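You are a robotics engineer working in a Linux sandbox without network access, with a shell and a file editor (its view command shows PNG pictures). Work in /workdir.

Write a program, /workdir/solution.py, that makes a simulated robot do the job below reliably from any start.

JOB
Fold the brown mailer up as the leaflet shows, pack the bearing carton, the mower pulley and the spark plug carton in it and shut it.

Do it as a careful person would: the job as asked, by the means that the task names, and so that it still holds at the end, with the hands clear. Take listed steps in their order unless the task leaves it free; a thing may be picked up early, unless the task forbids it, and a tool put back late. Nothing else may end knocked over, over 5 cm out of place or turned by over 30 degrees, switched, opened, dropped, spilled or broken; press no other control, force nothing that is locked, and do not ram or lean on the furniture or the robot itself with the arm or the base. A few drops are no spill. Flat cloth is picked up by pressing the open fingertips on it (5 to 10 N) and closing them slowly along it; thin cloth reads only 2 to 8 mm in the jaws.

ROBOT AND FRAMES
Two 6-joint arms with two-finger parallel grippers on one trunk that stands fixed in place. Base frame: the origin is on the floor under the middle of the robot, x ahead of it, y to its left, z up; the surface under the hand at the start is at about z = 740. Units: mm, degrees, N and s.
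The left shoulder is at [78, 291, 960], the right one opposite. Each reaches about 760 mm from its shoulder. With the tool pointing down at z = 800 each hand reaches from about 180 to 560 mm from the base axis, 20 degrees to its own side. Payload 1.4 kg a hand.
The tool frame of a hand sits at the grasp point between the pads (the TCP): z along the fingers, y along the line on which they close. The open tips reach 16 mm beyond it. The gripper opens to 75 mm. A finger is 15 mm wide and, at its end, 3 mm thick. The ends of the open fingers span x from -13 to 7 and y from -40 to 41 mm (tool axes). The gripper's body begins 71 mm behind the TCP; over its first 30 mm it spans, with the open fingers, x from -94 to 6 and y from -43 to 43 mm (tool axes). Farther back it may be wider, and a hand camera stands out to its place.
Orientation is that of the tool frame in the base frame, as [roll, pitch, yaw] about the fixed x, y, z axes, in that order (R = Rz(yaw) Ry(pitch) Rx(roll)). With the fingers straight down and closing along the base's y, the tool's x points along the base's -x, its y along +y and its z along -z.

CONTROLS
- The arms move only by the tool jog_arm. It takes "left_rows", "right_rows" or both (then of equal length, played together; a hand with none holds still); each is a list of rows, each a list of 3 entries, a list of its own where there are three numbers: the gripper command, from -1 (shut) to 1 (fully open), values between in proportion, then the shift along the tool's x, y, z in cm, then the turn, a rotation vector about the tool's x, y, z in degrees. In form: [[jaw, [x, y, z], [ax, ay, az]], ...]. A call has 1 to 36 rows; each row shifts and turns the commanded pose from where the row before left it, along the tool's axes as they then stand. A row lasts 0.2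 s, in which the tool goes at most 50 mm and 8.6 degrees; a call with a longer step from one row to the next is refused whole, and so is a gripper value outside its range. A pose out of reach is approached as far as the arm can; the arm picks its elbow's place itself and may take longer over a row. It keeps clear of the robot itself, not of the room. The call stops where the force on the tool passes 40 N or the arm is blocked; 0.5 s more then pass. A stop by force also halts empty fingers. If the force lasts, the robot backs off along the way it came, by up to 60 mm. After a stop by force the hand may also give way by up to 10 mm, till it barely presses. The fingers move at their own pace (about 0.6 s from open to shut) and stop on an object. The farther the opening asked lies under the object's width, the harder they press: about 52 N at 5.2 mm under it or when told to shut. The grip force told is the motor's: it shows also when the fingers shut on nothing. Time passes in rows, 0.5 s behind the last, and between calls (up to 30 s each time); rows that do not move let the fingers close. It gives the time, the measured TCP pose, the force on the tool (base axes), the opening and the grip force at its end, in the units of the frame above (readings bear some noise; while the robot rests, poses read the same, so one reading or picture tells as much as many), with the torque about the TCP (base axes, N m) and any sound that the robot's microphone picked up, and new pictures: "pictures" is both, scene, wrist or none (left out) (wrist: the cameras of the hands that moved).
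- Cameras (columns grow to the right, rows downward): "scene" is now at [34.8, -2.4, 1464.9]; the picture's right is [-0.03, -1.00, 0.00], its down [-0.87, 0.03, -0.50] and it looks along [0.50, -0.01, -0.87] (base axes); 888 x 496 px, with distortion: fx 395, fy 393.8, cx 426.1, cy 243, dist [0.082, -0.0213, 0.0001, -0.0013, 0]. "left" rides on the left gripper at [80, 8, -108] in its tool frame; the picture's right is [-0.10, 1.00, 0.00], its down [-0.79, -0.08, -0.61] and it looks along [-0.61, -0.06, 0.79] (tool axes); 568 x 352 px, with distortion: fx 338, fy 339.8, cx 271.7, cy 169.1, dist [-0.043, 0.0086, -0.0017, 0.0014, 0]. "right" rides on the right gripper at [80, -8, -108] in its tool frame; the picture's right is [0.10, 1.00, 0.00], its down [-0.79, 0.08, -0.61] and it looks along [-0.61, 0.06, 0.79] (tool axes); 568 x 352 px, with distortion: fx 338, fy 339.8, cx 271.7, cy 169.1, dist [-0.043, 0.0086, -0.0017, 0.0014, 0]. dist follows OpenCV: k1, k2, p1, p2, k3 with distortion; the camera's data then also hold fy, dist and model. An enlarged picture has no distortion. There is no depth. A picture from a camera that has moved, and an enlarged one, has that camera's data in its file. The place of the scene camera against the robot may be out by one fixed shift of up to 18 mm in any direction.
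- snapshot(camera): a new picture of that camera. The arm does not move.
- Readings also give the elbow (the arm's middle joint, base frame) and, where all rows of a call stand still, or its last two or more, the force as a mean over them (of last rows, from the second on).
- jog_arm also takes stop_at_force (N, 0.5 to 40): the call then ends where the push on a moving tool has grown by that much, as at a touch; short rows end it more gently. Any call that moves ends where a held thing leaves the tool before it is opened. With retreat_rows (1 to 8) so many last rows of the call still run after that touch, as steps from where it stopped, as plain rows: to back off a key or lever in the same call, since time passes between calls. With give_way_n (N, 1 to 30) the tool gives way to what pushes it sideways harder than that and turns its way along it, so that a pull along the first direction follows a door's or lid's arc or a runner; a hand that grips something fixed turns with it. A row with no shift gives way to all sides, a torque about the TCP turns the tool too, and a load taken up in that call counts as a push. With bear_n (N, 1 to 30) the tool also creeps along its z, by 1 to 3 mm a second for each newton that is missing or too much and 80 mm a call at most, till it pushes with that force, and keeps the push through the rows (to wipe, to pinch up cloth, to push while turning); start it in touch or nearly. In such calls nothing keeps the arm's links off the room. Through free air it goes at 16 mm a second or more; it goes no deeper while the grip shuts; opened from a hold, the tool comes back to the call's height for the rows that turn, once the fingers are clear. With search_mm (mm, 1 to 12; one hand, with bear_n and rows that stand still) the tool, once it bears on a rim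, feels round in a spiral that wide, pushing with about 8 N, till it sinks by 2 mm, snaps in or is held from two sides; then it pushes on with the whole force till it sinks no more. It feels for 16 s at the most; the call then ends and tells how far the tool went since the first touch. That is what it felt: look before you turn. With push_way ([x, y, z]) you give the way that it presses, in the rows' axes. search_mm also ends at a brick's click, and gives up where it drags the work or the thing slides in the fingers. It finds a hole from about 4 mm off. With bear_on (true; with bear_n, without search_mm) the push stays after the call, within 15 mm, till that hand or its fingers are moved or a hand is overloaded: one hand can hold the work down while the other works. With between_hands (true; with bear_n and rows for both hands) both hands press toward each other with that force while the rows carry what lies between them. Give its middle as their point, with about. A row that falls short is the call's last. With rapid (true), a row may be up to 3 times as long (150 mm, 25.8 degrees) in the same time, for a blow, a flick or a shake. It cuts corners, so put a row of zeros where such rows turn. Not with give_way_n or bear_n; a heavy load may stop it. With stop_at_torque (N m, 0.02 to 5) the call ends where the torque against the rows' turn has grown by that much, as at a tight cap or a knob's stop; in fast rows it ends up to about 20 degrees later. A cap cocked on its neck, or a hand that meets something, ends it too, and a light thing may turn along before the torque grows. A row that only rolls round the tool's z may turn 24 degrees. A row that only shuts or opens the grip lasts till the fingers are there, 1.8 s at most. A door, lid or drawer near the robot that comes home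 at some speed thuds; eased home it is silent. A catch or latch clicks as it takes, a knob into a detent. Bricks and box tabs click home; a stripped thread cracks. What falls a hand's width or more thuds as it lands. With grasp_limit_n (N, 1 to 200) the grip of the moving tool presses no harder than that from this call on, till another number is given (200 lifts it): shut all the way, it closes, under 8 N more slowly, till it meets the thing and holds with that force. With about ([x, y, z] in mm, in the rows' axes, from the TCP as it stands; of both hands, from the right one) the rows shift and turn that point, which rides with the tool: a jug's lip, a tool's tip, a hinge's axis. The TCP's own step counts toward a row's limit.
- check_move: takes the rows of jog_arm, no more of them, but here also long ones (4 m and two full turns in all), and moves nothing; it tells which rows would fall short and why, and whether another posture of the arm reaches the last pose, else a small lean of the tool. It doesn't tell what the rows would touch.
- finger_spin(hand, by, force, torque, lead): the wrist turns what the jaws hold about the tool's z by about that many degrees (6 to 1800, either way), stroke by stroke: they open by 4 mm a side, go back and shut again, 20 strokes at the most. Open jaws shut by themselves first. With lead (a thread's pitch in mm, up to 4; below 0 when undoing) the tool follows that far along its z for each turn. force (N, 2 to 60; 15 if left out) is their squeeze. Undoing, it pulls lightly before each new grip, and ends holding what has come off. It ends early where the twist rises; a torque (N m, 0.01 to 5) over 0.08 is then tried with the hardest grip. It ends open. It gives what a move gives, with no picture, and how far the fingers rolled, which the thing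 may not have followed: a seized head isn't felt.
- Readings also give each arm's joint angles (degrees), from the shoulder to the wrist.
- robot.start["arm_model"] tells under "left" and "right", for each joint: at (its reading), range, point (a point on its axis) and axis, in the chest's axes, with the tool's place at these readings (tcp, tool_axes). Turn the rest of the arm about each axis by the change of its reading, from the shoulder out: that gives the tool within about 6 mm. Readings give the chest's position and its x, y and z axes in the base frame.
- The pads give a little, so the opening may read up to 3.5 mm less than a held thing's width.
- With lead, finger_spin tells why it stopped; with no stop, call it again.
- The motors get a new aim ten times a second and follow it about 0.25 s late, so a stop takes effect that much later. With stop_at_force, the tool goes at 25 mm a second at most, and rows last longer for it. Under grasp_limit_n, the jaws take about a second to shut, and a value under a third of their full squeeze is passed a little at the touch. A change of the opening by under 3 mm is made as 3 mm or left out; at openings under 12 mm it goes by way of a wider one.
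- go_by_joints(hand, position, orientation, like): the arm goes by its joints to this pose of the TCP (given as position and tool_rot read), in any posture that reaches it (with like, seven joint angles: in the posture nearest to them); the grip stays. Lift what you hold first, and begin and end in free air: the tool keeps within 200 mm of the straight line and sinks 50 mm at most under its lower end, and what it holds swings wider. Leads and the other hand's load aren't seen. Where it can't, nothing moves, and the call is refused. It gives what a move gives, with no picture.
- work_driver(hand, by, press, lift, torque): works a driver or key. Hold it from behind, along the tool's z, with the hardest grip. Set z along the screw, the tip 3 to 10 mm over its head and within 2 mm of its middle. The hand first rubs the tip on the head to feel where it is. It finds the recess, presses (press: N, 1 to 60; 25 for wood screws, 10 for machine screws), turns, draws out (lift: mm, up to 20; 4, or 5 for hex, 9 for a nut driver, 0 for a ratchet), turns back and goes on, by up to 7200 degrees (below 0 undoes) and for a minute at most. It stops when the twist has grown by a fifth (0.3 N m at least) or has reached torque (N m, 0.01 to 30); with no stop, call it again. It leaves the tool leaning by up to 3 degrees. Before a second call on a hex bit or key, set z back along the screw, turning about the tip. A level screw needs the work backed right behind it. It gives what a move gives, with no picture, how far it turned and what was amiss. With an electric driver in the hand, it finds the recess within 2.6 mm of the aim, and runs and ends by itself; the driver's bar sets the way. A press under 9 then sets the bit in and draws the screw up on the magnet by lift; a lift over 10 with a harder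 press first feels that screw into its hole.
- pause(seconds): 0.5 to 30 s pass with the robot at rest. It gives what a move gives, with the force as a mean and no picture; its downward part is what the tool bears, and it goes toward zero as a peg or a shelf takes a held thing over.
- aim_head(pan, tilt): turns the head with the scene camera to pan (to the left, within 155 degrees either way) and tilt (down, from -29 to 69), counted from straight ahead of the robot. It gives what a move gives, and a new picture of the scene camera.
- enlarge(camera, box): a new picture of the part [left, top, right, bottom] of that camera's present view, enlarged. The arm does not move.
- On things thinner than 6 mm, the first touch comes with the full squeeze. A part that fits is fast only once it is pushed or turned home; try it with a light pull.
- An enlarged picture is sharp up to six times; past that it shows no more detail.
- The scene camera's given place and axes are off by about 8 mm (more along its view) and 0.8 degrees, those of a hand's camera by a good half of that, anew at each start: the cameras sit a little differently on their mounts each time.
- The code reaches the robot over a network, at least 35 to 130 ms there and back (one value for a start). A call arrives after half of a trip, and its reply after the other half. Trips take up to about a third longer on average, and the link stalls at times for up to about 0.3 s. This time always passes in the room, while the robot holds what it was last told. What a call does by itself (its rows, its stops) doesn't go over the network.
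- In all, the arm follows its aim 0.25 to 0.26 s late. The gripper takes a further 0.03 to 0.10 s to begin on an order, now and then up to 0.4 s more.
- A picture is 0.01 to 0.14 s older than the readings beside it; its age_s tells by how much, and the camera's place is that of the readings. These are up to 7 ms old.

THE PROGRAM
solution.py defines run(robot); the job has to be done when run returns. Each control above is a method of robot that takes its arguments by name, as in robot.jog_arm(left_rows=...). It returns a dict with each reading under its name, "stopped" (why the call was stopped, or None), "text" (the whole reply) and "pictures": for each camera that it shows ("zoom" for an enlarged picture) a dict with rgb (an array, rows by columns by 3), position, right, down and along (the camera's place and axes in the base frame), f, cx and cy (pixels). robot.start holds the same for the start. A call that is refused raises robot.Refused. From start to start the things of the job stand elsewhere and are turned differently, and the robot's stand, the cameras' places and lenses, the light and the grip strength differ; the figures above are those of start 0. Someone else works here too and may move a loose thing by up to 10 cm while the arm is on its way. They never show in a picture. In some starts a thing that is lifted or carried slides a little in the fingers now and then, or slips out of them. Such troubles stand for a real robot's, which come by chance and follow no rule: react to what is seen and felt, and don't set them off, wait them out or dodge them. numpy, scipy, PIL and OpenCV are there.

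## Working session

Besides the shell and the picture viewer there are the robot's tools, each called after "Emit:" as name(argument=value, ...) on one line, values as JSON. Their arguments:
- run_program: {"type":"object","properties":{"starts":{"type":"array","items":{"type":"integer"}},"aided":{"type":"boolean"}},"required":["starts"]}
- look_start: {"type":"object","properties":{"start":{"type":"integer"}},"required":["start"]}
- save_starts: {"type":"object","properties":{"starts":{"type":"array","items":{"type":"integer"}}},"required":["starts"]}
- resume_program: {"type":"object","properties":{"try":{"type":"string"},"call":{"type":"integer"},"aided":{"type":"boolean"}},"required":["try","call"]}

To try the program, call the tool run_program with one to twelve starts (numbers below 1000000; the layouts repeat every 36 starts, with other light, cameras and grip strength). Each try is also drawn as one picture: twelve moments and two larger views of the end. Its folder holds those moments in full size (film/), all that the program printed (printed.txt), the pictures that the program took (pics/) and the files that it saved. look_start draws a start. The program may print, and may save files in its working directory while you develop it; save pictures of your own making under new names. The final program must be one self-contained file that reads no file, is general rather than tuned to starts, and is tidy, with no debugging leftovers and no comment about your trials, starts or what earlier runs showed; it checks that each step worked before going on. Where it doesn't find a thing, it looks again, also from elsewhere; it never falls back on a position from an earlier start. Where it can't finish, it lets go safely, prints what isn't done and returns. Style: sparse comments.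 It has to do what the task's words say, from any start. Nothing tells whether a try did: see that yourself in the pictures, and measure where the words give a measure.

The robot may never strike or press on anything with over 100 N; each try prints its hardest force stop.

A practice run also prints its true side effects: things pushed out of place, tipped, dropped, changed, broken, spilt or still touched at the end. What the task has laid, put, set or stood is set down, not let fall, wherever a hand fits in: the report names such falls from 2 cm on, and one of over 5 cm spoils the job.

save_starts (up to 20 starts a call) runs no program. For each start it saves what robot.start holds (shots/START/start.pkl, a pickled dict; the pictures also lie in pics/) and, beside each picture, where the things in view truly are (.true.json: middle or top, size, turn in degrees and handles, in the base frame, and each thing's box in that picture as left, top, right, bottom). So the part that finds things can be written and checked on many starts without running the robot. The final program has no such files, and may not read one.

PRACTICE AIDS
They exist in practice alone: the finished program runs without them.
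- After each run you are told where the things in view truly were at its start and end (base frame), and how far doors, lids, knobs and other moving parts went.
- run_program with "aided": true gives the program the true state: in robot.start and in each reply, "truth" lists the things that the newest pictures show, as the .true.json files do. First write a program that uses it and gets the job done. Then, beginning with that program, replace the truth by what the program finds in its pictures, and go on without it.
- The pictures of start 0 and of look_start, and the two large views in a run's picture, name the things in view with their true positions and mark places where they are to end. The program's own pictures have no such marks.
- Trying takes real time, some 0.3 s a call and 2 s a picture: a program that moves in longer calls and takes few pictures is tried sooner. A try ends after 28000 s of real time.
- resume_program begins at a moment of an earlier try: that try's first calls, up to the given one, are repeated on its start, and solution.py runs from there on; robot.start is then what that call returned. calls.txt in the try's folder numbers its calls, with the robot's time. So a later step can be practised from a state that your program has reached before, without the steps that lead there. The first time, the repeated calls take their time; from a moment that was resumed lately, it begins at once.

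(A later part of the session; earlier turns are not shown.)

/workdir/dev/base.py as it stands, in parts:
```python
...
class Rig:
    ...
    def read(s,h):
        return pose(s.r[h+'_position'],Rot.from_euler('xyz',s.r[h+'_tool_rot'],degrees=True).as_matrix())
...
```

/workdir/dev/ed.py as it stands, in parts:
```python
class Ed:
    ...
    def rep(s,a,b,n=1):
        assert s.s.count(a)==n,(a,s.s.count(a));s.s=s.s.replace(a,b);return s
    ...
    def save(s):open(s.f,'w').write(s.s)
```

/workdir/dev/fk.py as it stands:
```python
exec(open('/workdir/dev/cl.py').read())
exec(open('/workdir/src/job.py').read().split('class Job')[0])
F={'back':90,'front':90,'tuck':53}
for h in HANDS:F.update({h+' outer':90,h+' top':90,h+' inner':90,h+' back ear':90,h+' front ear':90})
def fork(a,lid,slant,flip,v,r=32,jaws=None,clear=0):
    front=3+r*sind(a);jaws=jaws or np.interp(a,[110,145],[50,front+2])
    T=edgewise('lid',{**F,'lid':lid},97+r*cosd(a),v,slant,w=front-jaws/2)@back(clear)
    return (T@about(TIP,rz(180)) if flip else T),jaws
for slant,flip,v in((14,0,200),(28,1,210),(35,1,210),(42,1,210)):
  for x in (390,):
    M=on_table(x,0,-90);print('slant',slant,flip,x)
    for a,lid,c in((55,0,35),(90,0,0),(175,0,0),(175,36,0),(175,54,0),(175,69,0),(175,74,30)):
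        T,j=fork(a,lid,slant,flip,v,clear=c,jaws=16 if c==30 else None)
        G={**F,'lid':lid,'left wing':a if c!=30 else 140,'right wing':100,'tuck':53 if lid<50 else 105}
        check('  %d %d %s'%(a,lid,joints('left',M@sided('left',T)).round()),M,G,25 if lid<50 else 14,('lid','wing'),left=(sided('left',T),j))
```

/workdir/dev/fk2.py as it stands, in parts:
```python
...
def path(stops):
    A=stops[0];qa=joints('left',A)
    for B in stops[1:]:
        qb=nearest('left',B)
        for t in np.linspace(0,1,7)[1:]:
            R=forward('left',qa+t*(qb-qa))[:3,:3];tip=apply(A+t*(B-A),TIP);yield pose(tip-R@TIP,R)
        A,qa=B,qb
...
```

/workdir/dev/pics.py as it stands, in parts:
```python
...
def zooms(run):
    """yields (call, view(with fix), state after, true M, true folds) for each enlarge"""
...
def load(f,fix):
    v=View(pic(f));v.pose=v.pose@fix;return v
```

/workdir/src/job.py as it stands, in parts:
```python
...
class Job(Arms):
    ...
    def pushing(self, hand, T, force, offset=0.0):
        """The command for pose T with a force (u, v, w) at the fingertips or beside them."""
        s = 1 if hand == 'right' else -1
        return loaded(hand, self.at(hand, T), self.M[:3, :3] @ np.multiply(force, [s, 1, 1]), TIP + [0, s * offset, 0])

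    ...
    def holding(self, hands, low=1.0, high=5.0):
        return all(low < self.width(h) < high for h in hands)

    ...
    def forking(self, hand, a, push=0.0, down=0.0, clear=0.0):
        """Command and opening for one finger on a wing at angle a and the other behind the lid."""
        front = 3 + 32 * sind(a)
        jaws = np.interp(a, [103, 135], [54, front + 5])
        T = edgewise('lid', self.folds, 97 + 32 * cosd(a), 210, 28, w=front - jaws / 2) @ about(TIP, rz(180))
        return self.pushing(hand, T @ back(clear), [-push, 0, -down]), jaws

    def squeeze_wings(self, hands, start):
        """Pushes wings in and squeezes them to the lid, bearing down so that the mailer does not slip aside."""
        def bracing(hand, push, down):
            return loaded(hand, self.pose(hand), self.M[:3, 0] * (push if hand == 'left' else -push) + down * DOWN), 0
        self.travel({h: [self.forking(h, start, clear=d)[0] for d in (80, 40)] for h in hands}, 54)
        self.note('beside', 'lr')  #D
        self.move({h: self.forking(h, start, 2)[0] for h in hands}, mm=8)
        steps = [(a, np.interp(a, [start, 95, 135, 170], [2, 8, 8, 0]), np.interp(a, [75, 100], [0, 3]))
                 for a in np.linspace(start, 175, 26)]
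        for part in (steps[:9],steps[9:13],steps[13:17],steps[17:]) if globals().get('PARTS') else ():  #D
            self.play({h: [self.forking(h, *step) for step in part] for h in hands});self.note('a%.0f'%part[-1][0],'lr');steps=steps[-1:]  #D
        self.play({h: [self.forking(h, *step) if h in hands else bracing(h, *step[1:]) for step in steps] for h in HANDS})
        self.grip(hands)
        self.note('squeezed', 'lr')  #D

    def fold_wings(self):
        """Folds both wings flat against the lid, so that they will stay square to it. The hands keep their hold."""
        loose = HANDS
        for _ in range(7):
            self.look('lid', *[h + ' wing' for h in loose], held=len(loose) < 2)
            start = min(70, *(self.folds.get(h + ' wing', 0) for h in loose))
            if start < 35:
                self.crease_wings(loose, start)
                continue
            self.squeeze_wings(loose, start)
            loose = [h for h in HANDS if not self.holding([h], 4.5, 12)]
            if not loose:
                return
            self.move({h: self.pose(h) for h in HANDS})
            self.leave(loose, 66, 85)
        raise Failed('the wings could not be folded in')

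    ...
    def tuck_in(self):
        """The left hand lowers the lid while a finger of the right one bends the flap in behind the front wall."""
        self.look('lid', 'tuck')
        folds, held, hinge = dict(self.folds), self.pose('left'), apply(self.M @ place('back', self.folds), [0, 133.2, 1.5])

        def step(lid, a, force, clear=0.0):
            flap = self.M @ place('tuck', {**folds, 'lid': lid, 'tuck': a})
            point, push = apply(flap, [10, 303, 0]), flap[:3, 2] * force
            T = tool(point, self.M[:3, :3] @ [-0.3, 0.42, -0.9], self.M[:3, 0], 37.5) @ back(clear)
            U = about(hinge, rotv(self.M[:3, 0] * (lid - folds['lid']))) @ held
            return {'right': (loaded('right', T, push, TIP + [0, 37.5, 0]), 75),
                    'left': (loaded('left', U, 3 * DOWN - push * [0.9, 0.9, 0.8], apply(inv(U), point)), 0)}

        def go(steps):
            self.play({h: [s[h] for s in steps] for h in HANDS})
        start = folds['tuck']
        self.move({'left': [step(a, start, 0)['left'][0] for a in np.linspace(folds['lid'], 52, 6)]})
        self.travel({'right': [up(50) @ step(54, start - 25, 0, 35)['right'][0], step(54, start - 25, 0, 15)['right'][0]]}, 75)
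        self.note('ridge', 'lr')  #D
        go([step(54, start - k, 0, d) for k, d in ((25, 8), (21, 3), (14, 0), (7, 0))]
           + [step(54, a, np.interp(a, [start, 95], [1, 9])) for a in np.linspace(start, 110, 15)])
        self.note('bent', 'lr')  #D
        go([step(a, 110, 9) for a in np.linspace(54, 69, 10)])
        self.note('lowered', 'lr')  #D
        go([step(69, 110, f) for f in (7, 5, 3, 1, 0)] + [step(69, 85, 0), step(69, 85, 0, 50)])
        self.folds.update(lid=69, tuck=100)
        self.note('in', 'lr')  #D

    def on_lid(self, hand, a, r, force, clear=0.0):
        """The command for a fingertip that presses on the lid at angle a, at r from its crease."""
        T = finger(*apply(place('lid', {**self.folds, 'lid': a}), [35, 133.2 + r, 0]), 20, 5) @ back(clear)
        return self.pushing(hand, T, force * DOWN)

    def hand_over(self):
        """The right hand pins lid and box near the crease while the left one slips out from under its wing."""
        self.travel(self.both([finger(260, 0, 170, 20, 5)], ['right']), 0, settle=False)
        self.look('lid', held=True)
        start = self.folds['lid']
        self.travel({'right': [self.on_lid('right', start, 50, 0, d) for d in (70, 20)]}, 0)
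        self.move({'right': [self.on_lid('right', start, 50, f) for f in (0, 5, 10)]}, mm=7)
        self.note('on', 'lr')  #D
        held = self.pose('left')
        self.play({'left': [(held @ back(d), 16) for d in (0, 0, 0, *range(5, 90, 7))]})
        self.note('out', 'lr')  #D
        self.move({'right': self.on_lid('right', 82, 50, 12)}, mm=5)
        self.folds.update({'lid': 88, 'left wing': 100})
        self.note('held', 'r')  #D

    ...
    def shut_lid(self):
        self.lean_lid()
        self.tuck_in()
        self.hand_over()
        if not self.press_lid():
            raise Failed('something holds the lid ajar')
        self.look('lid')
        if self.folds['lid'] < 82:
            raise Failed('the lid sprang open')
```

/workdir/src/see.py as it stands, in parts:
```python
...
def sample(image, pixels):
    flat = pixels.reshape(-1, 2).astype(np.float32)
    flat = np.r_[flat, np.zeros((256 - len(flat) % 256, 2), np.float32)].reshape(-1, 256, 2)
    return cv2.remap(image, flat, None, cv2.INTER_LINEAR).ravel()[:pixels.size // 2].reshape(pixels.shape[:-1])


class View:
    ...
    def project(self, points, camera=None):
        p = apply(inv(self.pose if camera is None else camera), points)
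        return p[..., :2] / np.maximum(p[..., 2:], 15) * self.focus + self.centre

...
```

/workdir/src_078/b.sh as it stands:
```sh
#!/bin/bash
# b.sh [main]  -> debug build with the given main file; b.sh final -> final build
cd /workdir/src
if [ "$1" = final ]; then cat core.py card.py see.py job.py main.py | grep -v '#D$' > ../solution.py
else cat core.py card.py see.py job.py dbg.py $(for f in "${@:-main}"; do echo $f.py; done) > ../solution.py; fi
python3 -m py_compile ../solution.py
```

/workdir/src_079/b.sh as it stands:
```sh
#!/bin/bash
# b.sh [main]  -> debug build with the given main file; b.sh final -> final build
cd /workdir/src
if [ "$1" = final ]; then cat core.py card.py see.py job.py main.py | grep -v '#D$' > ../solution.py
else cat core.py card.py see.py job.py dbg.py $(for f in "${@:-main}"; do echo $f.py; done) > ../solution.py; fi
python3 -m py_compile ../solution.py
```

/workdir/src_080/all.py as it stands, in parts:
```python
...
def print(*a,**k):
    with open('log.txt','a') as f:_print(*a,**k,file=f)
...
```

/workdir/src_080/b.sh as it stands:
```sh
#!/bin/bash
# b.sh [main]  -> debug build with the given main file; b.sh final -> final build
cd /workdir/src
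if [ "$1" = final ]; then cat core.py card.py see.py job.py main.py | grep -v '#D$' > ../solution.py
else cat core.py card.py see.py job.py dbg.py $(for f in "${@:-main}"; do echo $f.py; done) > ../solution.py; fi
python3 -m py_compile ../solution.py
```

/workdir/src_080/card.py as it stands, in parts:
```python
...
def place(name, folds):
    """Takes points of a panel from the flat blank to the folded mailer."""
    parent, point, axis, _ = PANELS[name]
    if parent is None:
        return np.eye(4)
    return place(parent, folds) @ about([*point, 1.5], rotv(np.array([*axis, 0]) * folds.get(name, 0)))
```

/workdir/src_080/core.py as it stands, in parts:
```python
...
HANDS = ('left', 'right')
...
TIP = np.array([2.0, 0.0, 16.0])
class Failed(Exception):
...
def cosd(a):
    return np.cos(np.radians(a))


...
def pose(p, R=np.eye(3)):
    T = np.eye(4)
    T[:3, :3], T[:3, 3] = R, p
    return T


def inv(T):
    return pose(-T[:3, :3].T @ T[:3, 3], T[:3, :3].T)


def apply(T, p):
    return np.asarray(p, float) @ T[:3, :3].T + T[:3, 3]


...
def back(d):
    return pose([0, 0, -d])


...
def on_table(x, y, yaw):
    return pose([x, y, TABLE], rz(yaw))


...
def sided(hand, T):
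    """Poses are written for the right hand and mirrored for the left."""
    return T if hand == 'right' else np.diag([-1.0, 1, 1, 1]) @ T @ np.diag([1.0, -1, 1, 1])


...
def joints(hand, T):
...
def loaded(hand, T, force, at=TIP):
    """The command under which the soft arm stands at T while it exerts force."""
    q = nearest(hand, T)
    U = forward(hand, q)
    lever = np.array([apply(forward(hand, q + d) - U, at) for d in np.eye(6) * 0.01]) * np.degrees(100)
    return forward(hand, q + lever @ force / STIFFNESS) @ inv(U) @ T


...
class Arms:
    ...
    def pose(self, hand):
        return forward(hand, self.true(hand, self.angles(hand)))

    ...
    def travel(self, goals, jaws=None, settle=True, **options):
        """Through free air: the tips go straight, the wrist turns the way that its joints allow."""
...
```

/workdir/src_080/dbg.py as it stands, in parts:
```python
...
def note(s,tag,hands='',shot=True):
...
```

Emit:
resume_program(try="080_start77", call=655, aided=true)

```text
start 77: the program ran to its end; ended at 1115 s after 76 calls; force stops 0; side effects: none; picture: runs/082_start77/film.png
truly, at the start (base frame, mm): brown mailer middle [304.0, -58.0, 741.0], turned -114.0 degrees; bearing carton middle [290.0, 401.0, 748.0], turned 100.0 degrees; brown mailer inside top [308.0, -60.0, 743.0], turned -114.0 degrees; mower pulley middle [356.0, -369.0, 748.0], turned -23.0 degrees; spark plug carton middle [357.0, 273.0, 749.0], turned -131.0 degrees; brown mailer left inner wall middle [392.0, 138.0, 741.0], turned to 0.0 degrees (shut 90.0, open 0.0); brown mailer left wall top middle [377.0, 105.0, 741.0], turned to 0.0 degrees (shut 90.0, open 0.0); brown mailer left outer wall middle [362.0, 71.0, 741.0], turned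 to 0.0 degrees (shut 90.0, open 0.0); brown mailer left front ear middle [269.0, 105.0, 741.0], turned to -0.0 degrees (shut 90.0, open 0.0); brown mailer front wall middle [213.0, -18.0, 741.0], turned to 0.0 degrees (shut 90.0, open 0.0); brown mailer right outer wall middle [246.0, -188.0, 741.0], turned to 0.0 degrees (shut 90.0, open 0.0); brown mailer left back ear middle [449.0, 25.0, 741.0], turned to 0.0 degrees (shut 90.0, open 0.0); brown mailer right wall top middle [231.0, -222.0, 741.0], turned to 0.0 degrees (shut 90.0, open 0.0); brown mailer back wall middle [396.0, -99.0, 741.0], turned to -0.0 degrees (shut 90.0, open 0.0); brown mailer right back ear middle [339.0, -222.0, 741.0], turned to 0.0 degrees (shut 90.0, open 0.0); brown mailer right inner wall middle [217.0, -255.0, 741.0], turned to 0.0 degrees (shut 90.0, open 0.0)
truly, at the end (base frame, mm): brown mailer middle [397.0, 3.0, 741.0], turned -77.0 degrees; brown mailer left wall top middle [373.0, 105.0, 809.0], turned to 82.0 degrees (shut 90.0, open 0.0); brown mailer right wall top middle [422.0, -100.0, 809.0], turned to 87.5 degrees (shut 90.0, open 0.0); brown mailer right front ear middle [386.0, -108.0, 774.0], turned to 89.6 degrees (shut 90.0, open 0.0); brown mailer left outer wall middle [372.0, 108.0, 775.0], turned to 89.6 degrees (shut 90.0, open 0.0); brown mailer left inner wall middle [374.0, 101.0, 776.0], turned to 97.3 degrees (shut 90.0, open 0.0); brown mailer left lid wing middle [376.0, 92.0, 782.0], turned to 103.2 degrees (shut 90.0, open 0.0); brown mailer left front ear middle [337.0, 97.0, 774.0], turned to 89.6 degrees (shut 90.0, open 0.0); brown mailer right outer wall middle [422.0, -103.0, 775.0], turned to 89.6 degrees (shut 90.0, open 0.0); brown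 mailer right inner wall middle [421.0, -96.0, 776.0], turned to 91.9 degrees (shut 90.0, open 0.0); brown mailer right lid wing middle [418.0, -86.0, 782.0], turned to 103.0 degrees (shut 90.0, open 0.0); brown mailer front wall middle [332.0, -13.0, 775.0], turned to 89.2 degrees (shut 90.0, open 0.0); brown mailer tuck flap middle [335.0, -12.0, 774.0], turned to 88.7 degrees (shut 90.0, open 0.0); brown mailer lid middle [397.0, 3.0, 806.0], turned to 90.9 degrees (shut 90.0, open 0.0); brown mailer back wall middle [461.0, 18.0, 775.0], turned to 91.1 degrees (shut 90.0, open 0.0)
truly, parts that move: brown mailer left inner wall turns from 90 (shut) to 0 (open) degrees: 0 at the start, 0 to 97.6 on the way, 97.3 at the end; brown mailer left wall top turns from 90 (shut) to 0 (open) degrees: 0 at the start, 0 to 82 on the way, 82 at the end; brown mailer left outer wall turns from 90 (shut) to 0 (open) degrees: 0 at the start, 0 to 89.6 on the way, 89.6 at the end; brown mailer left front ear turns from 90 (shut) to 0 (open) degrees: -0 at the start, -0 to 89.6 on the way, 89.6 at the end; brown mailer front wall turns from 90 (shut) to 0 (open) degrees: 0 at the start, 0 to 89.5 on the way, 89.2 at the end; brown mailer right outer wall turns from 90 (shut) to 0 (open) degrees: 0 at the start, 0 to 89.6 on the way, 89.6 at the end; brown mailer left back ear turns from 90 (shut) to 0 (open) degrees: 0 at the start, 0 to 89.6 on the way, 89.6 at the end; brown mailer right wall top turns from 90 (shut) to 0 (open) degrees: 0 at the start, 0 to 87.7 on the way, 87.5 at the end
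DONE
```

```bash
cd /workdir; cut -c1-200 runs/082_start77/log.txt
```

```text
  saw 368,-6,-97 e1,0,0 0.77 lid=-1/1 lw=-0/-0 rw=-1/-0
  saw 368,-6,-98 e1,0,0 0.78 lid=-1/1
wings #665 995s (3,-9,1,6/0) L[-123,65,134 e-1,1,4 w2] R[122,65,127 e0,1,-3 w2] back=91 front=89 lbe=90 lfe=90 li=98 lo=90 lt=82 lw=-9 rfe=90 ri=92 ro=90 rt=88 tuck=52
turned #668 1002s (-3,-7,4,9/2) L[-100,31,119 e-7,-8,-10 w2] R[84,39,132 e-10,1,2 w2] lw=89 rw=105
  saw 391,0,-82 e0,-1,0 0.92 lid=-3/-1 lw=49/48 rw=61/62
beside #679 1031s (0,1,0,0/0) L[-152,68,163 e1,0,0 w54] R[154,69,163 e0,0,0 w54] lw=48 rw=62
a89 #682 1035s (0,1,0,0/0) L[-90,52,144 e-3,0,1 w54] R[84,53,140 e3,1,-1 w54] lw=98 rw=106
a109 #684 1037s (1,1,0,0/0) L[-80,52,141 e-4,1,4 w51] R[72,48,132 e3,-1,-2 w51] lw=108 rw=119
a129 #686 1039s (4,-3,0,3/0) L[-72,51,140 e-6,1,3 w36] R[65,48,134 e6,1,0 w38] lw=123 rw=136
a175 #688 1042s (7,-10,0,3/0) L[-68,64,138 e1,-1,11 w14] R[66,63,133 e-2,-1,6 w14] lw=156 lid=-3 rw=166
squeezed #691 1045s (5,-11,0,2/0) L[-69,65,137 e0,0,10 w5] R[66,61,131 e-2,-3,5 w8] lw=172 rw=172
== the wings #692 1045s (5,-11,0,2/0)
free #697 1060s (5,-16,1,3/0) L[-69,16,120 e-2,0,4 w5] lid=32 rw=103
  saw 389,-6,-87 e2,0,0 0.72 lid=32/32 tuck=47/52
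ridge #704 1073s (-4,-3,1,2/1) L[-77,18,105 e0,-4,10 w5] R[14,-53,181 e0,0,0 w74] lid=47
bent #706 1078s (-2,-7,0,7/0) L[-74,4,102 e-11,38,1 w5] R[18,-15,121 e9,-41,-25 w75] lid=51 tuck=115
lowered #708 1081s (-6,-3,1,9/0) L[-76,-4,85 e-13,45,7 w5] R[17,-17,95 e14,-45,-32 w75] lid=64
in #710 1083s (-7,-1,1,9/0) L[-77,1,84 e-1,-9,4 w5] R[25,-60,134 e0,2,-2 w74] tuck=104
  saw 388,-1,-78 e1,-1,0 0.88 lid=65/65
on #717 1094s (-1,1,1,0/0) L[-70,15,84 e-3,-9,3 w5] R[39,20,89 e-13,14,32 w0]
out #719 1098s (-1,0,0,0/0) L[-153,-11,116 e0,-2,7 w16] R[38,18,86 e-14,12,29 w0] lw=103 lid=69
held #721 1099s (-1,0,0,0/0) R[41,13,65 e-15,16,28 w0] lid=91 tuck=89
  saw 387,-1,-77 e1,0,0 0.87 lid=87/91
pressed #726 1108s (-1,0,0,0/0) L[-43,-47,64 e41,17,38 w0] R[41,14,65 e-15,16,28 w0]
  saw 387,-1,-77 e1,0,0 0.92 lid=88/91
== shutting the lid #730 1114s (-1,0,0,0/0)
final {'lw': 103, 'lt': 82, 'lbe': 90, 'lo': 90, 'li': 97, 'lid': 91, 'tuck': 89, 'rw': 103, 'back': 91, 'front': 89, 'rt': 88, 'lfe': 90, 'ro': 90, 'ri': 92, 'rfe': 90}
  items spark 3,-9,12 bearing -38,-23,11 mower 44,-4,11
```

```bash
cd /workdir; cat > /tmp/t.py <<'E'
exec(open('/workdir/dev/fk.py').read().split('for slant,flip')[0])
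for yaw in (-90,-82):
  M=on_table(395,0,yaw)
  for h in HANDS:
    T=M@sided(h,fork(100,0,28,1,210)[0]);s=1 if h=='right' else -1
    print(yaw,h,joints(h,T).round(),*[apply(inv(M)@loaded(h,T,M[:3,:3]@np.array(f,float)),TIP)-apply(inv(M)@T,TIP) for f in ([-8*s,0,0],[0,0,-3],[0,2,0])])
E
python3 /tmp/t.py; grep -h "^a[0-9]" runs/081_start77/log.txt | head -3
```

```text
-90 left [  4.  40. 103.  30.  28.  98.] [16.9 -8.2  7.2] [ -3.   -3.1 -17.2] [-2.   6.5  1.9]
-90 right [  4.  40. 103.  30.  28.  98.] [-16.9  -8.2   7.2] [  3.   -3.1 -17.2] [2.  6.5 1.9]
-82 left [  3.  32. 119.   9.  30. 113.] [14.  -7.7  8.6] [ -3.5  -2.5 -16.7] [-1.9  7.9  1.5]
-82 right [ 5. 50. 84. 52. 28. 83.] [-20.   -7.5   6.2] [  2.6  -3.7 -17.4] [1.8 5.6 2.4]
a89 #681 1033s (-2,4,0,-3/0) L[-93,57,144 e-7,7,1 w50] R[85,50,138 e4,0,-3 w50] lw=37 lid=3 rw=108
a110 #683 1034s (8,1,0,-3/0) L[-83,55,138 e-8,5,1 w47] R[74,48,134 e4,0,0 w47] rw=133
a130 #685 1036s (22,-3,0,-1/0) L[-71,54,140 e-6,5,3 w36] R[62,46,131 e2,-1,-3 w35] rw=150
```

```bash
cd /workdir; cat > /tmp/e.py <<'E'
exec(open('/workdir/dev/ed.py').read())
e=Ed('job.py')
e.rep("""        return self.pushing(hand, T @ back(clear), [-push, 0, -down]), jaws""","""        return self.pushing(hand, T @ back(clear), [-push, push * np.interp(a, [85, 115], [0, 0.3]), -down]), jaws""")
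e.rep("[2, 8, 8, 0]","[2, 6.5, 6, 0]").rep("self.holding([h], 4.5, 12)","self.holding([h], 4, 13)")
e.rep("""        folds, held, hinge = dict(self.folds), self.pose('left'), apply(self.M @ place('back', self.folds), [0, 133.2, 1.5])
""","""        folds, held = dict(self.folds), self.pose('left')
        hinge = apply(held, TIP) - 73 * (self.M @ place('lid', folds))[:3, 1]
""")
e.rep("""        go([step(a, 110, 9) for a in np.linspace(54, 69, 10)])
        self.note('lowered', 'lr')  #D
        go([step(69, 110, f) for f in (7, 5, 3, 1, 0)] + [step(69, 85, 0), step(69, 85, 0, 50)])
        self.folds.update(lid=69, tuck=100)""","""        go([step(a, 110, 9) for a in np.linspace(54, 72, 12)])
        self.note('lowered', 'lr')  #D
        go([step(72, 110, f) for f in (7, 5, 3, 1, 0)] + [step(72, 85, 0, 10), step(72, 85, 0, 50)])
        self.folds.update(lid=71, tuck=100)""")
e.save()
E
python3 /tmp/e.py; src/b.sh r p main all
```

```text
(no output)
```

Emit:
resume_program(try="080_start77", call=655, aided=true)

```text
start 77: the program ran to its end; ended at 1113 s after 75 calls; force stops 0; side effects: none; picture: runs/083_start77/film.png
truly, at the start (base frame, mm): brown mailer middle [304.0, -58.0, 741.0], turned -114.0 degrees; bearing carton middle [290.0, 401.0, 748.0], turned 100.0 degrees; brown mailer inside top [308.0, -60.0, 743.0], turned -114.0 degrees; mower pulley middle [356.0, -369.0, 748.0], turned -23.0 degrees; spark plug carton middle [357.0, 273.0, 749.0], turned -131.0 degrees; brown mailer left inner wall middle [392.0, 138.0, 741.0], turned to 0.0 degrees (shut 90.0, open 0.0); brown mailer left wall top middle [377.0, 105.0, 741.0], turned to 0.0 degrees (shut 90.0, open 0.0); brown mailer left outer wall middle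 [362.0, 71.0, 741.0], turned to 0.0 degrees (shut 90.0, open 0.0); brown mailer left front ear middle [269.0, 105.0, 741.0], turned to -0.0 degrees (shut 90.0, open 0.0); brown mailer front wall middle [213.0, -18.0, 741.0], turned to 0.0 degrees (shut 90.0, open 0.0); brown mailer right outer wall middle [246.0, -188.0, 741.0], turned to 0.0 degrees (shut 90.0, open 0.0); brown mailer left back ear middle [449.0, 25.0, 741.0], turned to 0.0 degrees (shut 90.0, open 0.0); brown mailer right wall top middle [231.0, -222.0, 741.0], turned to 0.0 degrees (shut 90.0, open 0.0); brown mailer back wall middle [396.0, -99.0, 741.0], turned to -0.0 degrees (shut 90.0, open 0.0); brown mailer right back ear middle [339.0, -222.0, 741.0], turned to 0.0 degrees (shut 90.0, open 0.0); brown mailer right inner wall middle [217.0, -255.0, 741.0], turned to 0.0 degrees (shut 90.0, open 0.0)
truly, at the end (base frame, mm): brown mailer middle [395.0, 14.0, 741.0], turned -74.0 degrees; brown mailer left wall top middle [367.0, 115.0, 809.0], turned to 82.0 degrees (shut 90.0, open 0.0); brown mailer left outer wall middle [366.0, 118.0, 775.0], turned to 89.6 degrees (shut 90.0, open 0.0); brown mailer right wall top middle [424.0, -87.0, 809.0], turned to 87.6 degrees (shut 90.0, open 0.0); brown mailer left inner wall middle [368.0, 112.0, 776.0], turned to 97.3 degrees (shut 90.0, open 0.0); brown mailer right front ear middle [388.0, -97.0, 774.0], turned to 89.6 degrees (shut 90.0, open 0.0); brown mailer left lid wing middle [371.0, 102.0, 782.0], turned to 103.2 degrees (shut 90.0, open 0.0); brown mailer left front ear middle [331.0, 105.0, 774.0], turned to 89.6 degrees (shut 90.0, open 0.0); brown mailer right outer wall middle [425.0, -91.0, 775.0], turned to 89.6 degrees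 (shut 90.0, open 0.0); brown mailer right inner wall middle [423.0, -84.0, 776.0], turned to 91.8 degrees (shut 90.0, open 0.0); brown mailer right lid wing middle [420.0, -74.0, 782.0], turned to 102.9 degrees (shut 90.0, open 0.0); brown mailer lid middle [396.0, 14.0, 806.0], turned to 90.9 degrees (shut 90.0, open 0.0); brown mailer front wall middle [331.0, -4.0, 775.0], turned to 89.2 degrees (shut 90.0, open 0.0); brown mailer tuck flap middle [334.0, -3.0, 774.0], turned to 88.7 degrees (shut 90.0, open 0.0); brown mailer back wall middle [459.0, 32.0, 775.0], turned to 91.1 degrees (shut 90.0, open 0.0)
truly, parts that move: brown mailer left inner wall turns from 90 (shut) to 0 (open) degrees: 0 at the start, 0 to 97.6 on the way, 97.3 at the end; brown mailer left wall top turns from 90 (shut) to 0 (open) degrees: 0 at the start, 0 to 82 on the way, 82 at the end; brown mailer left outer wall turns from 90 (shut) to 0 (open) degrees: 0 at the start, 0 to 89.6 on the way, 89.6 at the end; brown mailer left front ear turns from 90 (shut) to 0 (open) degrees: -0 at the start, -0 to 89.6 on the way, 89.6 at the end; brown mailer front wall turns from 90 (shut) to 0 (open) degrees: 0 at the start, 0 to 89.5 on the way, 89.2 at the end; brown mailer right outer wall turns from 90 (shut) to 0 (open) degrees: 0 at the start, 0 to 89.6 on the way, 89.6 at the end; brown mailer left back ear turns from 90 (shut) to 0 (open) degrees: 0 at the start, 0 to 89.6 on the way, 89.6 at the end; brown mailer right wall top turns from 90 (shut) to 0 (open) degrees: 0 at the start, 0 to 87.7 on the way, 87.6 at the end
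DONE
```

```bash
cd /workdir; cut -c1-160 runs/083_start77/log.txt | tail -n +5
```

```text
  saw 389,-2,-82 e1,-1,-1 0.90 lid=-4/-1 lw=49/48 rw=61/61
beside #679 1031s (-1,1,0,1/0) L[-152,70,164 e1,1,0 w54] R[154,68,163 e1,-1,-1 w54] lw=48 rw=61
a89 #682 1035s (-1,1,0,1/0) L[-92,54,144 e-3,-1,2 w54] R[88,54,135 e4,0,-5 w54] lw=96 rw=101
a109 #684 1037s (-1,1,0,1/0) L[-83,57,139 e-3,-2,3 w51] R[79,53,128 e4,-2,-6 w51] lw=107 rw=112
a130 #686 1039s (1,0,0,2/0) L[-77,59,139 e-6,0,3 w37] R[72,54,128 e6,-1,-7 w36] lw=119 rw=128
a175 #688 1042s (3,-5,0,2/0) L[-71,67,138 e-2,1,10 w10] R[72,61,126 e4,-3,-1 w10] lw=161 rw=168
 >> stopped in row 1 (right hand): the held thing left the tool
squeezed #692 1045s (2,-8,1,4/0) L[-75,63,137 e-5,-2,9 w5] R[68,63,127 e0,-1,1 w6] lw=172 rw=172
== the wings #693 1045s (2,-8,1,4/0)
free #698 1060s (-1,-15,2,4/1) L[-77,13,120 e-10,-3,3 w5] lid=34 rw=103
  saw 391,0,-86 e1,0,0 0.74 lid=35/34 tuck=48/52
ridge #704 1072s (-10,-7,1,3/0) L[-83,12,100 e-5,-7,8 w5] R[14,-53,181 e0,0,0 w74] lid=51
bent #706 1076s (-9,-7,0,8/0) L[-81,0,96 e-17,37,-2 w5] R[16,-16,121 e7,-42,-26 w75] lid=55 tuck=115
lowered #708 1080s (-11,-2,0,11/0) L[-82,-9,75 e-16,45,9 w5] R[18,-16,86 e15,-47,-38 w75] lid=73
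in #710 1082s (-10,-3,1,10/0) L[-82,-4,75 e-5,-10,5 w5] R[23,-58,126 e-2,3,-2 w74] tuck=101
  saw 386,9,-75 e1,-1,0 0.85 lid=69/73
on #716 1092s (-1,1,1,0/0) L[-71,13,75 e-6,-9,5 w5] R[37,18,83 e-14,13,30 w0]
out #718 1096s (-1,0,0,1/0) L[-159,-18,103 e-6,-8,4 w16] R[37,16,78 e-14,11,24 w0] lw=103 lid=79 tuck=98
held #720 1097s (-1,0,0,1/0) R[39,14,65 e-16,16,29 w0] lid=91 tuck=89
  saw 385,10,-75 e1,0,0 0.88 lid=87/91
pressed #725 1106s (-1,0,0,0/0) L[-45,-44,64 e40,19,37 w0] R[40,15,66 e-16,17,29 w0]
  saw 385,10,-75 e1,0,0 0.93 lid=88/91
== shutting the lid #729 1112s (-1,0,0,0/0)
final {'lw': 103, 'lt': 82, 'lbe': 90, 'lo': 90, 'li': 97, 'lid': 91, 'tuck': 89, 'rw': 103, 'back': 91, 'front': 89, 'rt': 88, 'lfe': 90, 'ro': 90, 'ri': 92, '
  items spark 2,-6,12 bearing -39,-23,11 mower 45,-3,11
```

```bash
cd /workdir; cat > /tmp/e.py <<'E'
exec(open('/workdir/dev/ed.py').read())
e=Ed('job.py')
e.rep("[2, 6.5, 6, 0]","[2, 7, 7, 2.5]").rep("97 + 32 * cosd(a), 210","97 + 35 * cosd(a), 210")
e.save()
E
python3 /tmp/e.py; cat > src/p.py <<'E'
_sq=Job.squeeze_wings;_fk=Job.forking;CNT=[0]
def _sq2(s,hands,start):
    CNT[0]+=1;_sq(s,hands,start);CNT[0]+=10
def _fk2(s,hand,*a,**k):
    T,j=_fk(s,hand,*a,**k)
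    return (pose([-24,0,0])@T if CNT[0]==1 and hand=='left' else T),j
Job.squeeze_wings=_sq2;Job.forking=_fk2
E
src/b.sh r p main all
```

```text
(no output)
```

Emit:
resume_program(try="080_start77", call=655, aided=true)

```text
start 77: the program ran to its end; ended at 1176 s after 97 calls; force stops 0; side effects: none; picture: runs/084_start77/film.png
truly, at the start (base frame, mm): brown mailer middle [304.0, -58.0, 741.0], turned -114.0 degrees; bearing carton middle [290.0, 401.0, 748.0], turned 100.0 degrees; brown mailer inside top [308.0, -60.0, 743.0], turned -114.0 degrees; mower pulley middle [356.0, -369.0, 748.0], turned -23.0 degrees; spark plug carton middle [357.0, 273.0, 749.0], turned -131.0 degrees; brown mailer left inner wall middle [392.0, 138.0, 741.0], turned to 0.0 degrees (shut 90.0, open 0.0); brown mailer left wall top middle [377.0, 105.0, 741.0], turned to 0.0 degrees (shut 90.0, open 0.0); brown mailer left outer wall middle [362.0, 71.0, 741.0], turned to 0.0 degrees (shut 90.0, open 0.0); brown mailer left front ear middle [269.0, 105.0, 741.0], turned to -0.0 degrees (shut 90.0, open 0.0); brown mailer front wall middle [213.0, -18.0, 741.0], turned to 0.0 degrees (shut 90.0, open 0.0); brown mailer right outer wall middle [246.0, -188.0, 741.0], turned to 0.0 degrees (shut 90.0, open 0.0); brown mailer left back ear middle [449.0, 25.0, 741.0], turned to 0.0 degrees (shut 90.0, open 0.0); brown mailer right wall top middle [231.0, -222.0, 741.0], turned to 0.0 degrees (shut 90.0, open 0.0); brown mailer back wall middle [396.0, -99.0, 741.0], turned to -0.0 degrees (shut 90.0, open 0.0); brown mailer right back ear middle [339.0, -222.0, 741.0], turned to 0.0 degrees (shut 90.0, open 0.0); brown mailer right inner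 wall middle [217.0, -255.0, 741.0], turned to 0.0 degrees (shut 90.0, open 0.0)
truly, at the end (base frame, mm): brown mailer middle [394.0, 4.0, 741.0], turned -76.0 degrees; brown mailer left wall top middle [369.0, 106.0, 809.0], turned to 82.1 degrees (shut 90.0, open 0.0); brown mailer right wall top middle [420.0, -98.0, 809.0], turned to 87.5 degrees (shut 90.0, open 0.0); brown mailer left outer wall middle [368.0, 109.0, 775.0], turned to 89.6 degrees (shut 90.0, open 0.0); brown mailer right front ear middle [384.0, -107.0, 774.0], turned to 89.6 degrees (shut 90.0, open 0.0); brown mailer left inner wall middle [370.0, 102.0, 776.0], turned to 97.3 degrees (shut 90.0, open 0.0); brown mailer left lid wing middle [372.0, 93.0, 782.0], turned to 103.2 degrees (shut 90.0, open 0.0); brown mailer left front ear middle [333.0, 97.0, 774.0], turned to 89.6 degrees (shut 90.0, open 0.0); brown mailer right outer wall middle [421.0, -101.0, 775.0], turned to 89.6 degrees (shut 90.0, open 0.0); brown mailer right inner wall middle [419.0, -94.0, 776.0], turned to 91.9 degrees (shut 90.0, open 0.0); brown mailer right lid wing middle [416.0, -84.0, 782.0], turned to 103.2 degrees (shut 90.0, open 0.0); brown mailer front wall middle [329.0, -12.0, 775.0], turned to 89.2 degrees (shut 90.0, open 0.0); brown mailer lid middle [395.0, 4.0, 806.0], turned to 90.9 degrees (shut 90.0, open 0.0); brown mailer tuck flap middle [332.0, -11.0, 774.0], turned to 88.7 degrees (shut 90.0, open 0.0); brown mailer back wall middle [458.0, 20.0, 775.0], turned to 91.1 degrees (shut 90.0, open 0.0)
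truly, parts that move: brown mailer left inner wall turns from 90 (shut) to 0 (open) degrees: 0 at the start, 0 to 97.6 on the way, 97.3 at the end; brown mailer left wall top turns from 90 (shut) to 0 (open) degrees: 0 at the start, 0 to 82.1 on the way, 82.1 at the end; brown mailer left outer wall turns from 90 (shut) to 0 (open) degrees: 0 at the start, 0 to 89.6 on the way, 89.6 at the end; brown mailer left front ear turns from 90 (shut) to 0 (open) degrees: -0 at the start, -0 to 89.6 on the way, 89.6 at the end; brown mailer front wall turns from 90 (shut) to 0 (open) degrees: 0 at the start, 0 to 89.6 on the way, 89.2 at the end; brown mailer right outer wall turns from 90 (shut) to 0 (open) degrees: 0 at the start, 0 to 89.6 on the way, 89.6 at the end; brown mailer left back ear turns from 90 (shut) to 0 (open) degrees: 0 at the start, 0 to 89.6 on the way, 89.6 at the end; brown mailer right wall top turns from 90 (shut) to 0 (open) degrees: 0 at the start, 0 to 87.7 on the way, 87.5 at the end
DONE
```

```bash
cd /workdir; cut -c1-160 runs/084_start77/log.txt | tail -n +5
```

```text
  saw 391,-1,-83 e1,-1,0 0.89 lid=-3/-1 lw=49/48 rw=61/61
beside #679 1031s (-1,1,0,0/0) L[-158,46,164 e0,1,0 w54] R[156,68,163 e1,0,-1 w54] lw=48 rw=61
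squeezed #683 1045s (29,-18,1,4/0) L[-71,56,136 e-6,13,5 w3] R[60,54,131 e1,-10,2 w10] lw=-3 lid=-3 rw=172
  saw 374,-30,-80 e0,0,0 0.86 lid=-5/-3 lw=13/12
  saw 374,-30,-81 e0,0,0 0.87 lid=-5/-3
wings #695 1064s (0,-1,1,0/0) L[-124,71,130 e-2,4,0 w2] R[36,69,132 e0,-4,1 w10] lw=13
turned #698 1069s (-5,-7,1,1/0) L[-99,44,129 e-5,-2,-3 w2] R[30,64,132 e-6,-9,0 w10] lw=97
  saw 366,-26,-80 e1,-1,0 0.84 lid=-7/-5 lw=56/56
beside #708 1096s (0,2,1,0/0) L[-151,76,163 e1,1,-1 w54] R[38,72,131 e-4,-7,0 w10] lw=56
squeezed #712 1106s (-3,-3,0,1/0) L[-66,78,133 e-3,2,3 w6] R[32,67,131 e-3,1,14 w10] lw=172
== the wings #713 1106s (-3,-3,0,1/0)
free #718 1120s (6,-18,1,5/1) L[-62,18,118 e3,-1,0 w6] lid=30 rw=103
  saw 387,-7,-85 e1,0,0 0.73 lid=34/30 tuck=44/52
ridge #725 1134s (-6,-3,0,1/0) L[-68,23,102 e1,-2,13 w6] R[14,-45,189 e0,1,0 w74] lid=46
bent #727 1139s (-3,-7,0,4/0) L[-67,11,99 e-10,41,2 w6] R[17,-15,126 e8,-44,-25 w75] lid=50 tuck=115
lowered #729 1142s (-8,-1,0,8/0) L[-69,2,77 e-11,50,13 w6] R[17,-16,92 e14,-49,-36 w75] lid=68
in #731 1144s (-8,-2,0,8/0) L[-70,7,77 e-2,-4,9 w6] R[25,-58,134 e0,1,0 w74] tuck=103
  saw 384,0,-77 e1,0,0 0.87 lid=68/68
on #738 1154s (-1,0,0,0/0) L[-61,17,76 e-2,-5,9 w6] R[37,18,86 e-15,13,31 w0]
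out #740 1158s (-1,0,0,0/0) L[-144,-9,106 e-1,-3,5 w16] R[37,16,80 e-14,11,25 w0] lw=103 lid=76 tuck=100
held #742 1160s (-1,0,0,0/0) R[38,13,65 e-17,15,27 w0] lid=91
  saw 384,0,-77 e0,0,0 0.85 lid=86/91
pressed #747 1169s (0,0,0,0/0) L[-45,-45,65 e39,18,38 w0] R[39,14,65 e-17,16,28 w0] tuck=89
  saw 384,0,-77 e1,0,0 0.91 lid=88/91
== shutting the lid #751 1175s (-1,0,0,0/0)
final {'lw': 103, 'lt': 82, 'lbe': 90, 'lo': 90, 'li': 97, 'lid': 91, 'tuck': 89, 'rw': 103, 'back': 91, 'front': 89, 'rt': 88, 'lfe': 90, 'ro': 90, 'ri': 92, '
  items spark 2,-5,12 bearing -40,-16,11 mower 47,-3,11
```

```bash
cd /workdir; cat > /tmp/e.py <<'E'
exec(open('/workdir/dev/ed.py').read())
e=Ed('job.py')
e.rep("""        start = self.folds['lid']
        self.travel({'right': [self.on_lid('right', start, 50, 0, d)""","""        start = self.folds['lid']
        if start < 56 or not self.holding(['left'], 4, 13):
            raise Failed('the lid did not come down')
        self.travel({'right': [self.on_lid('right', start, 50, 0, d)""")
e.rep("""        if self.folds['lid'] < 82:
            raise Failed('the lid sprang open')""","""        if self.folds['lid'] < 82:
            raise Failed('the lid sprang open')
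        ahead = apply(self.M, np.linspace([-60, -84, 0], [60, -84, 0], 25))
        if sample(self.sight.card, self.sight.project(ahead)).mean() > 0.5:
            raise Failed('the flap stayed outside')""")
e.save()
E
python3 /tmp/e.py; cat > dev/fl.py <<'E'
exec(open('/workdir/dev/pics.py').read())
import os
for d in sorted(glob.glob('/workdir/runs/080_start*')+glob.glob('/workdir/runs/079_start*')):
    run=os.path.basename(d)
    n,f,fix,e,M,F=list(zooms(run))[-1];v=load(f,fix)
    print(run[-2:],'%.2f'%sample(v.card,v.project(apply(e['M'],np.linspace([-60,-84,0],[60,-84,0],25)))).mean(),end='; ')
E
python3 dev/fl.py; rm src/p.py; src/b.sh main all; cp -r src src_085
```

```text
39 1.00; 40 1.00; 42 0.83; 43 1.00; 45 1.00; 46 1.00; 49 1.00; 50 1.00; 51 0.99; 52 0.98; 53 1.00; 55 1.00; 51 0.99; 55 1.00; 72 1.00; 73 1.00; 74 1.00; 75 1.00; 77 1.00; 80 1.00; 83 1.00; 84 1.00; 85 1.00; 90 1.00; 
```

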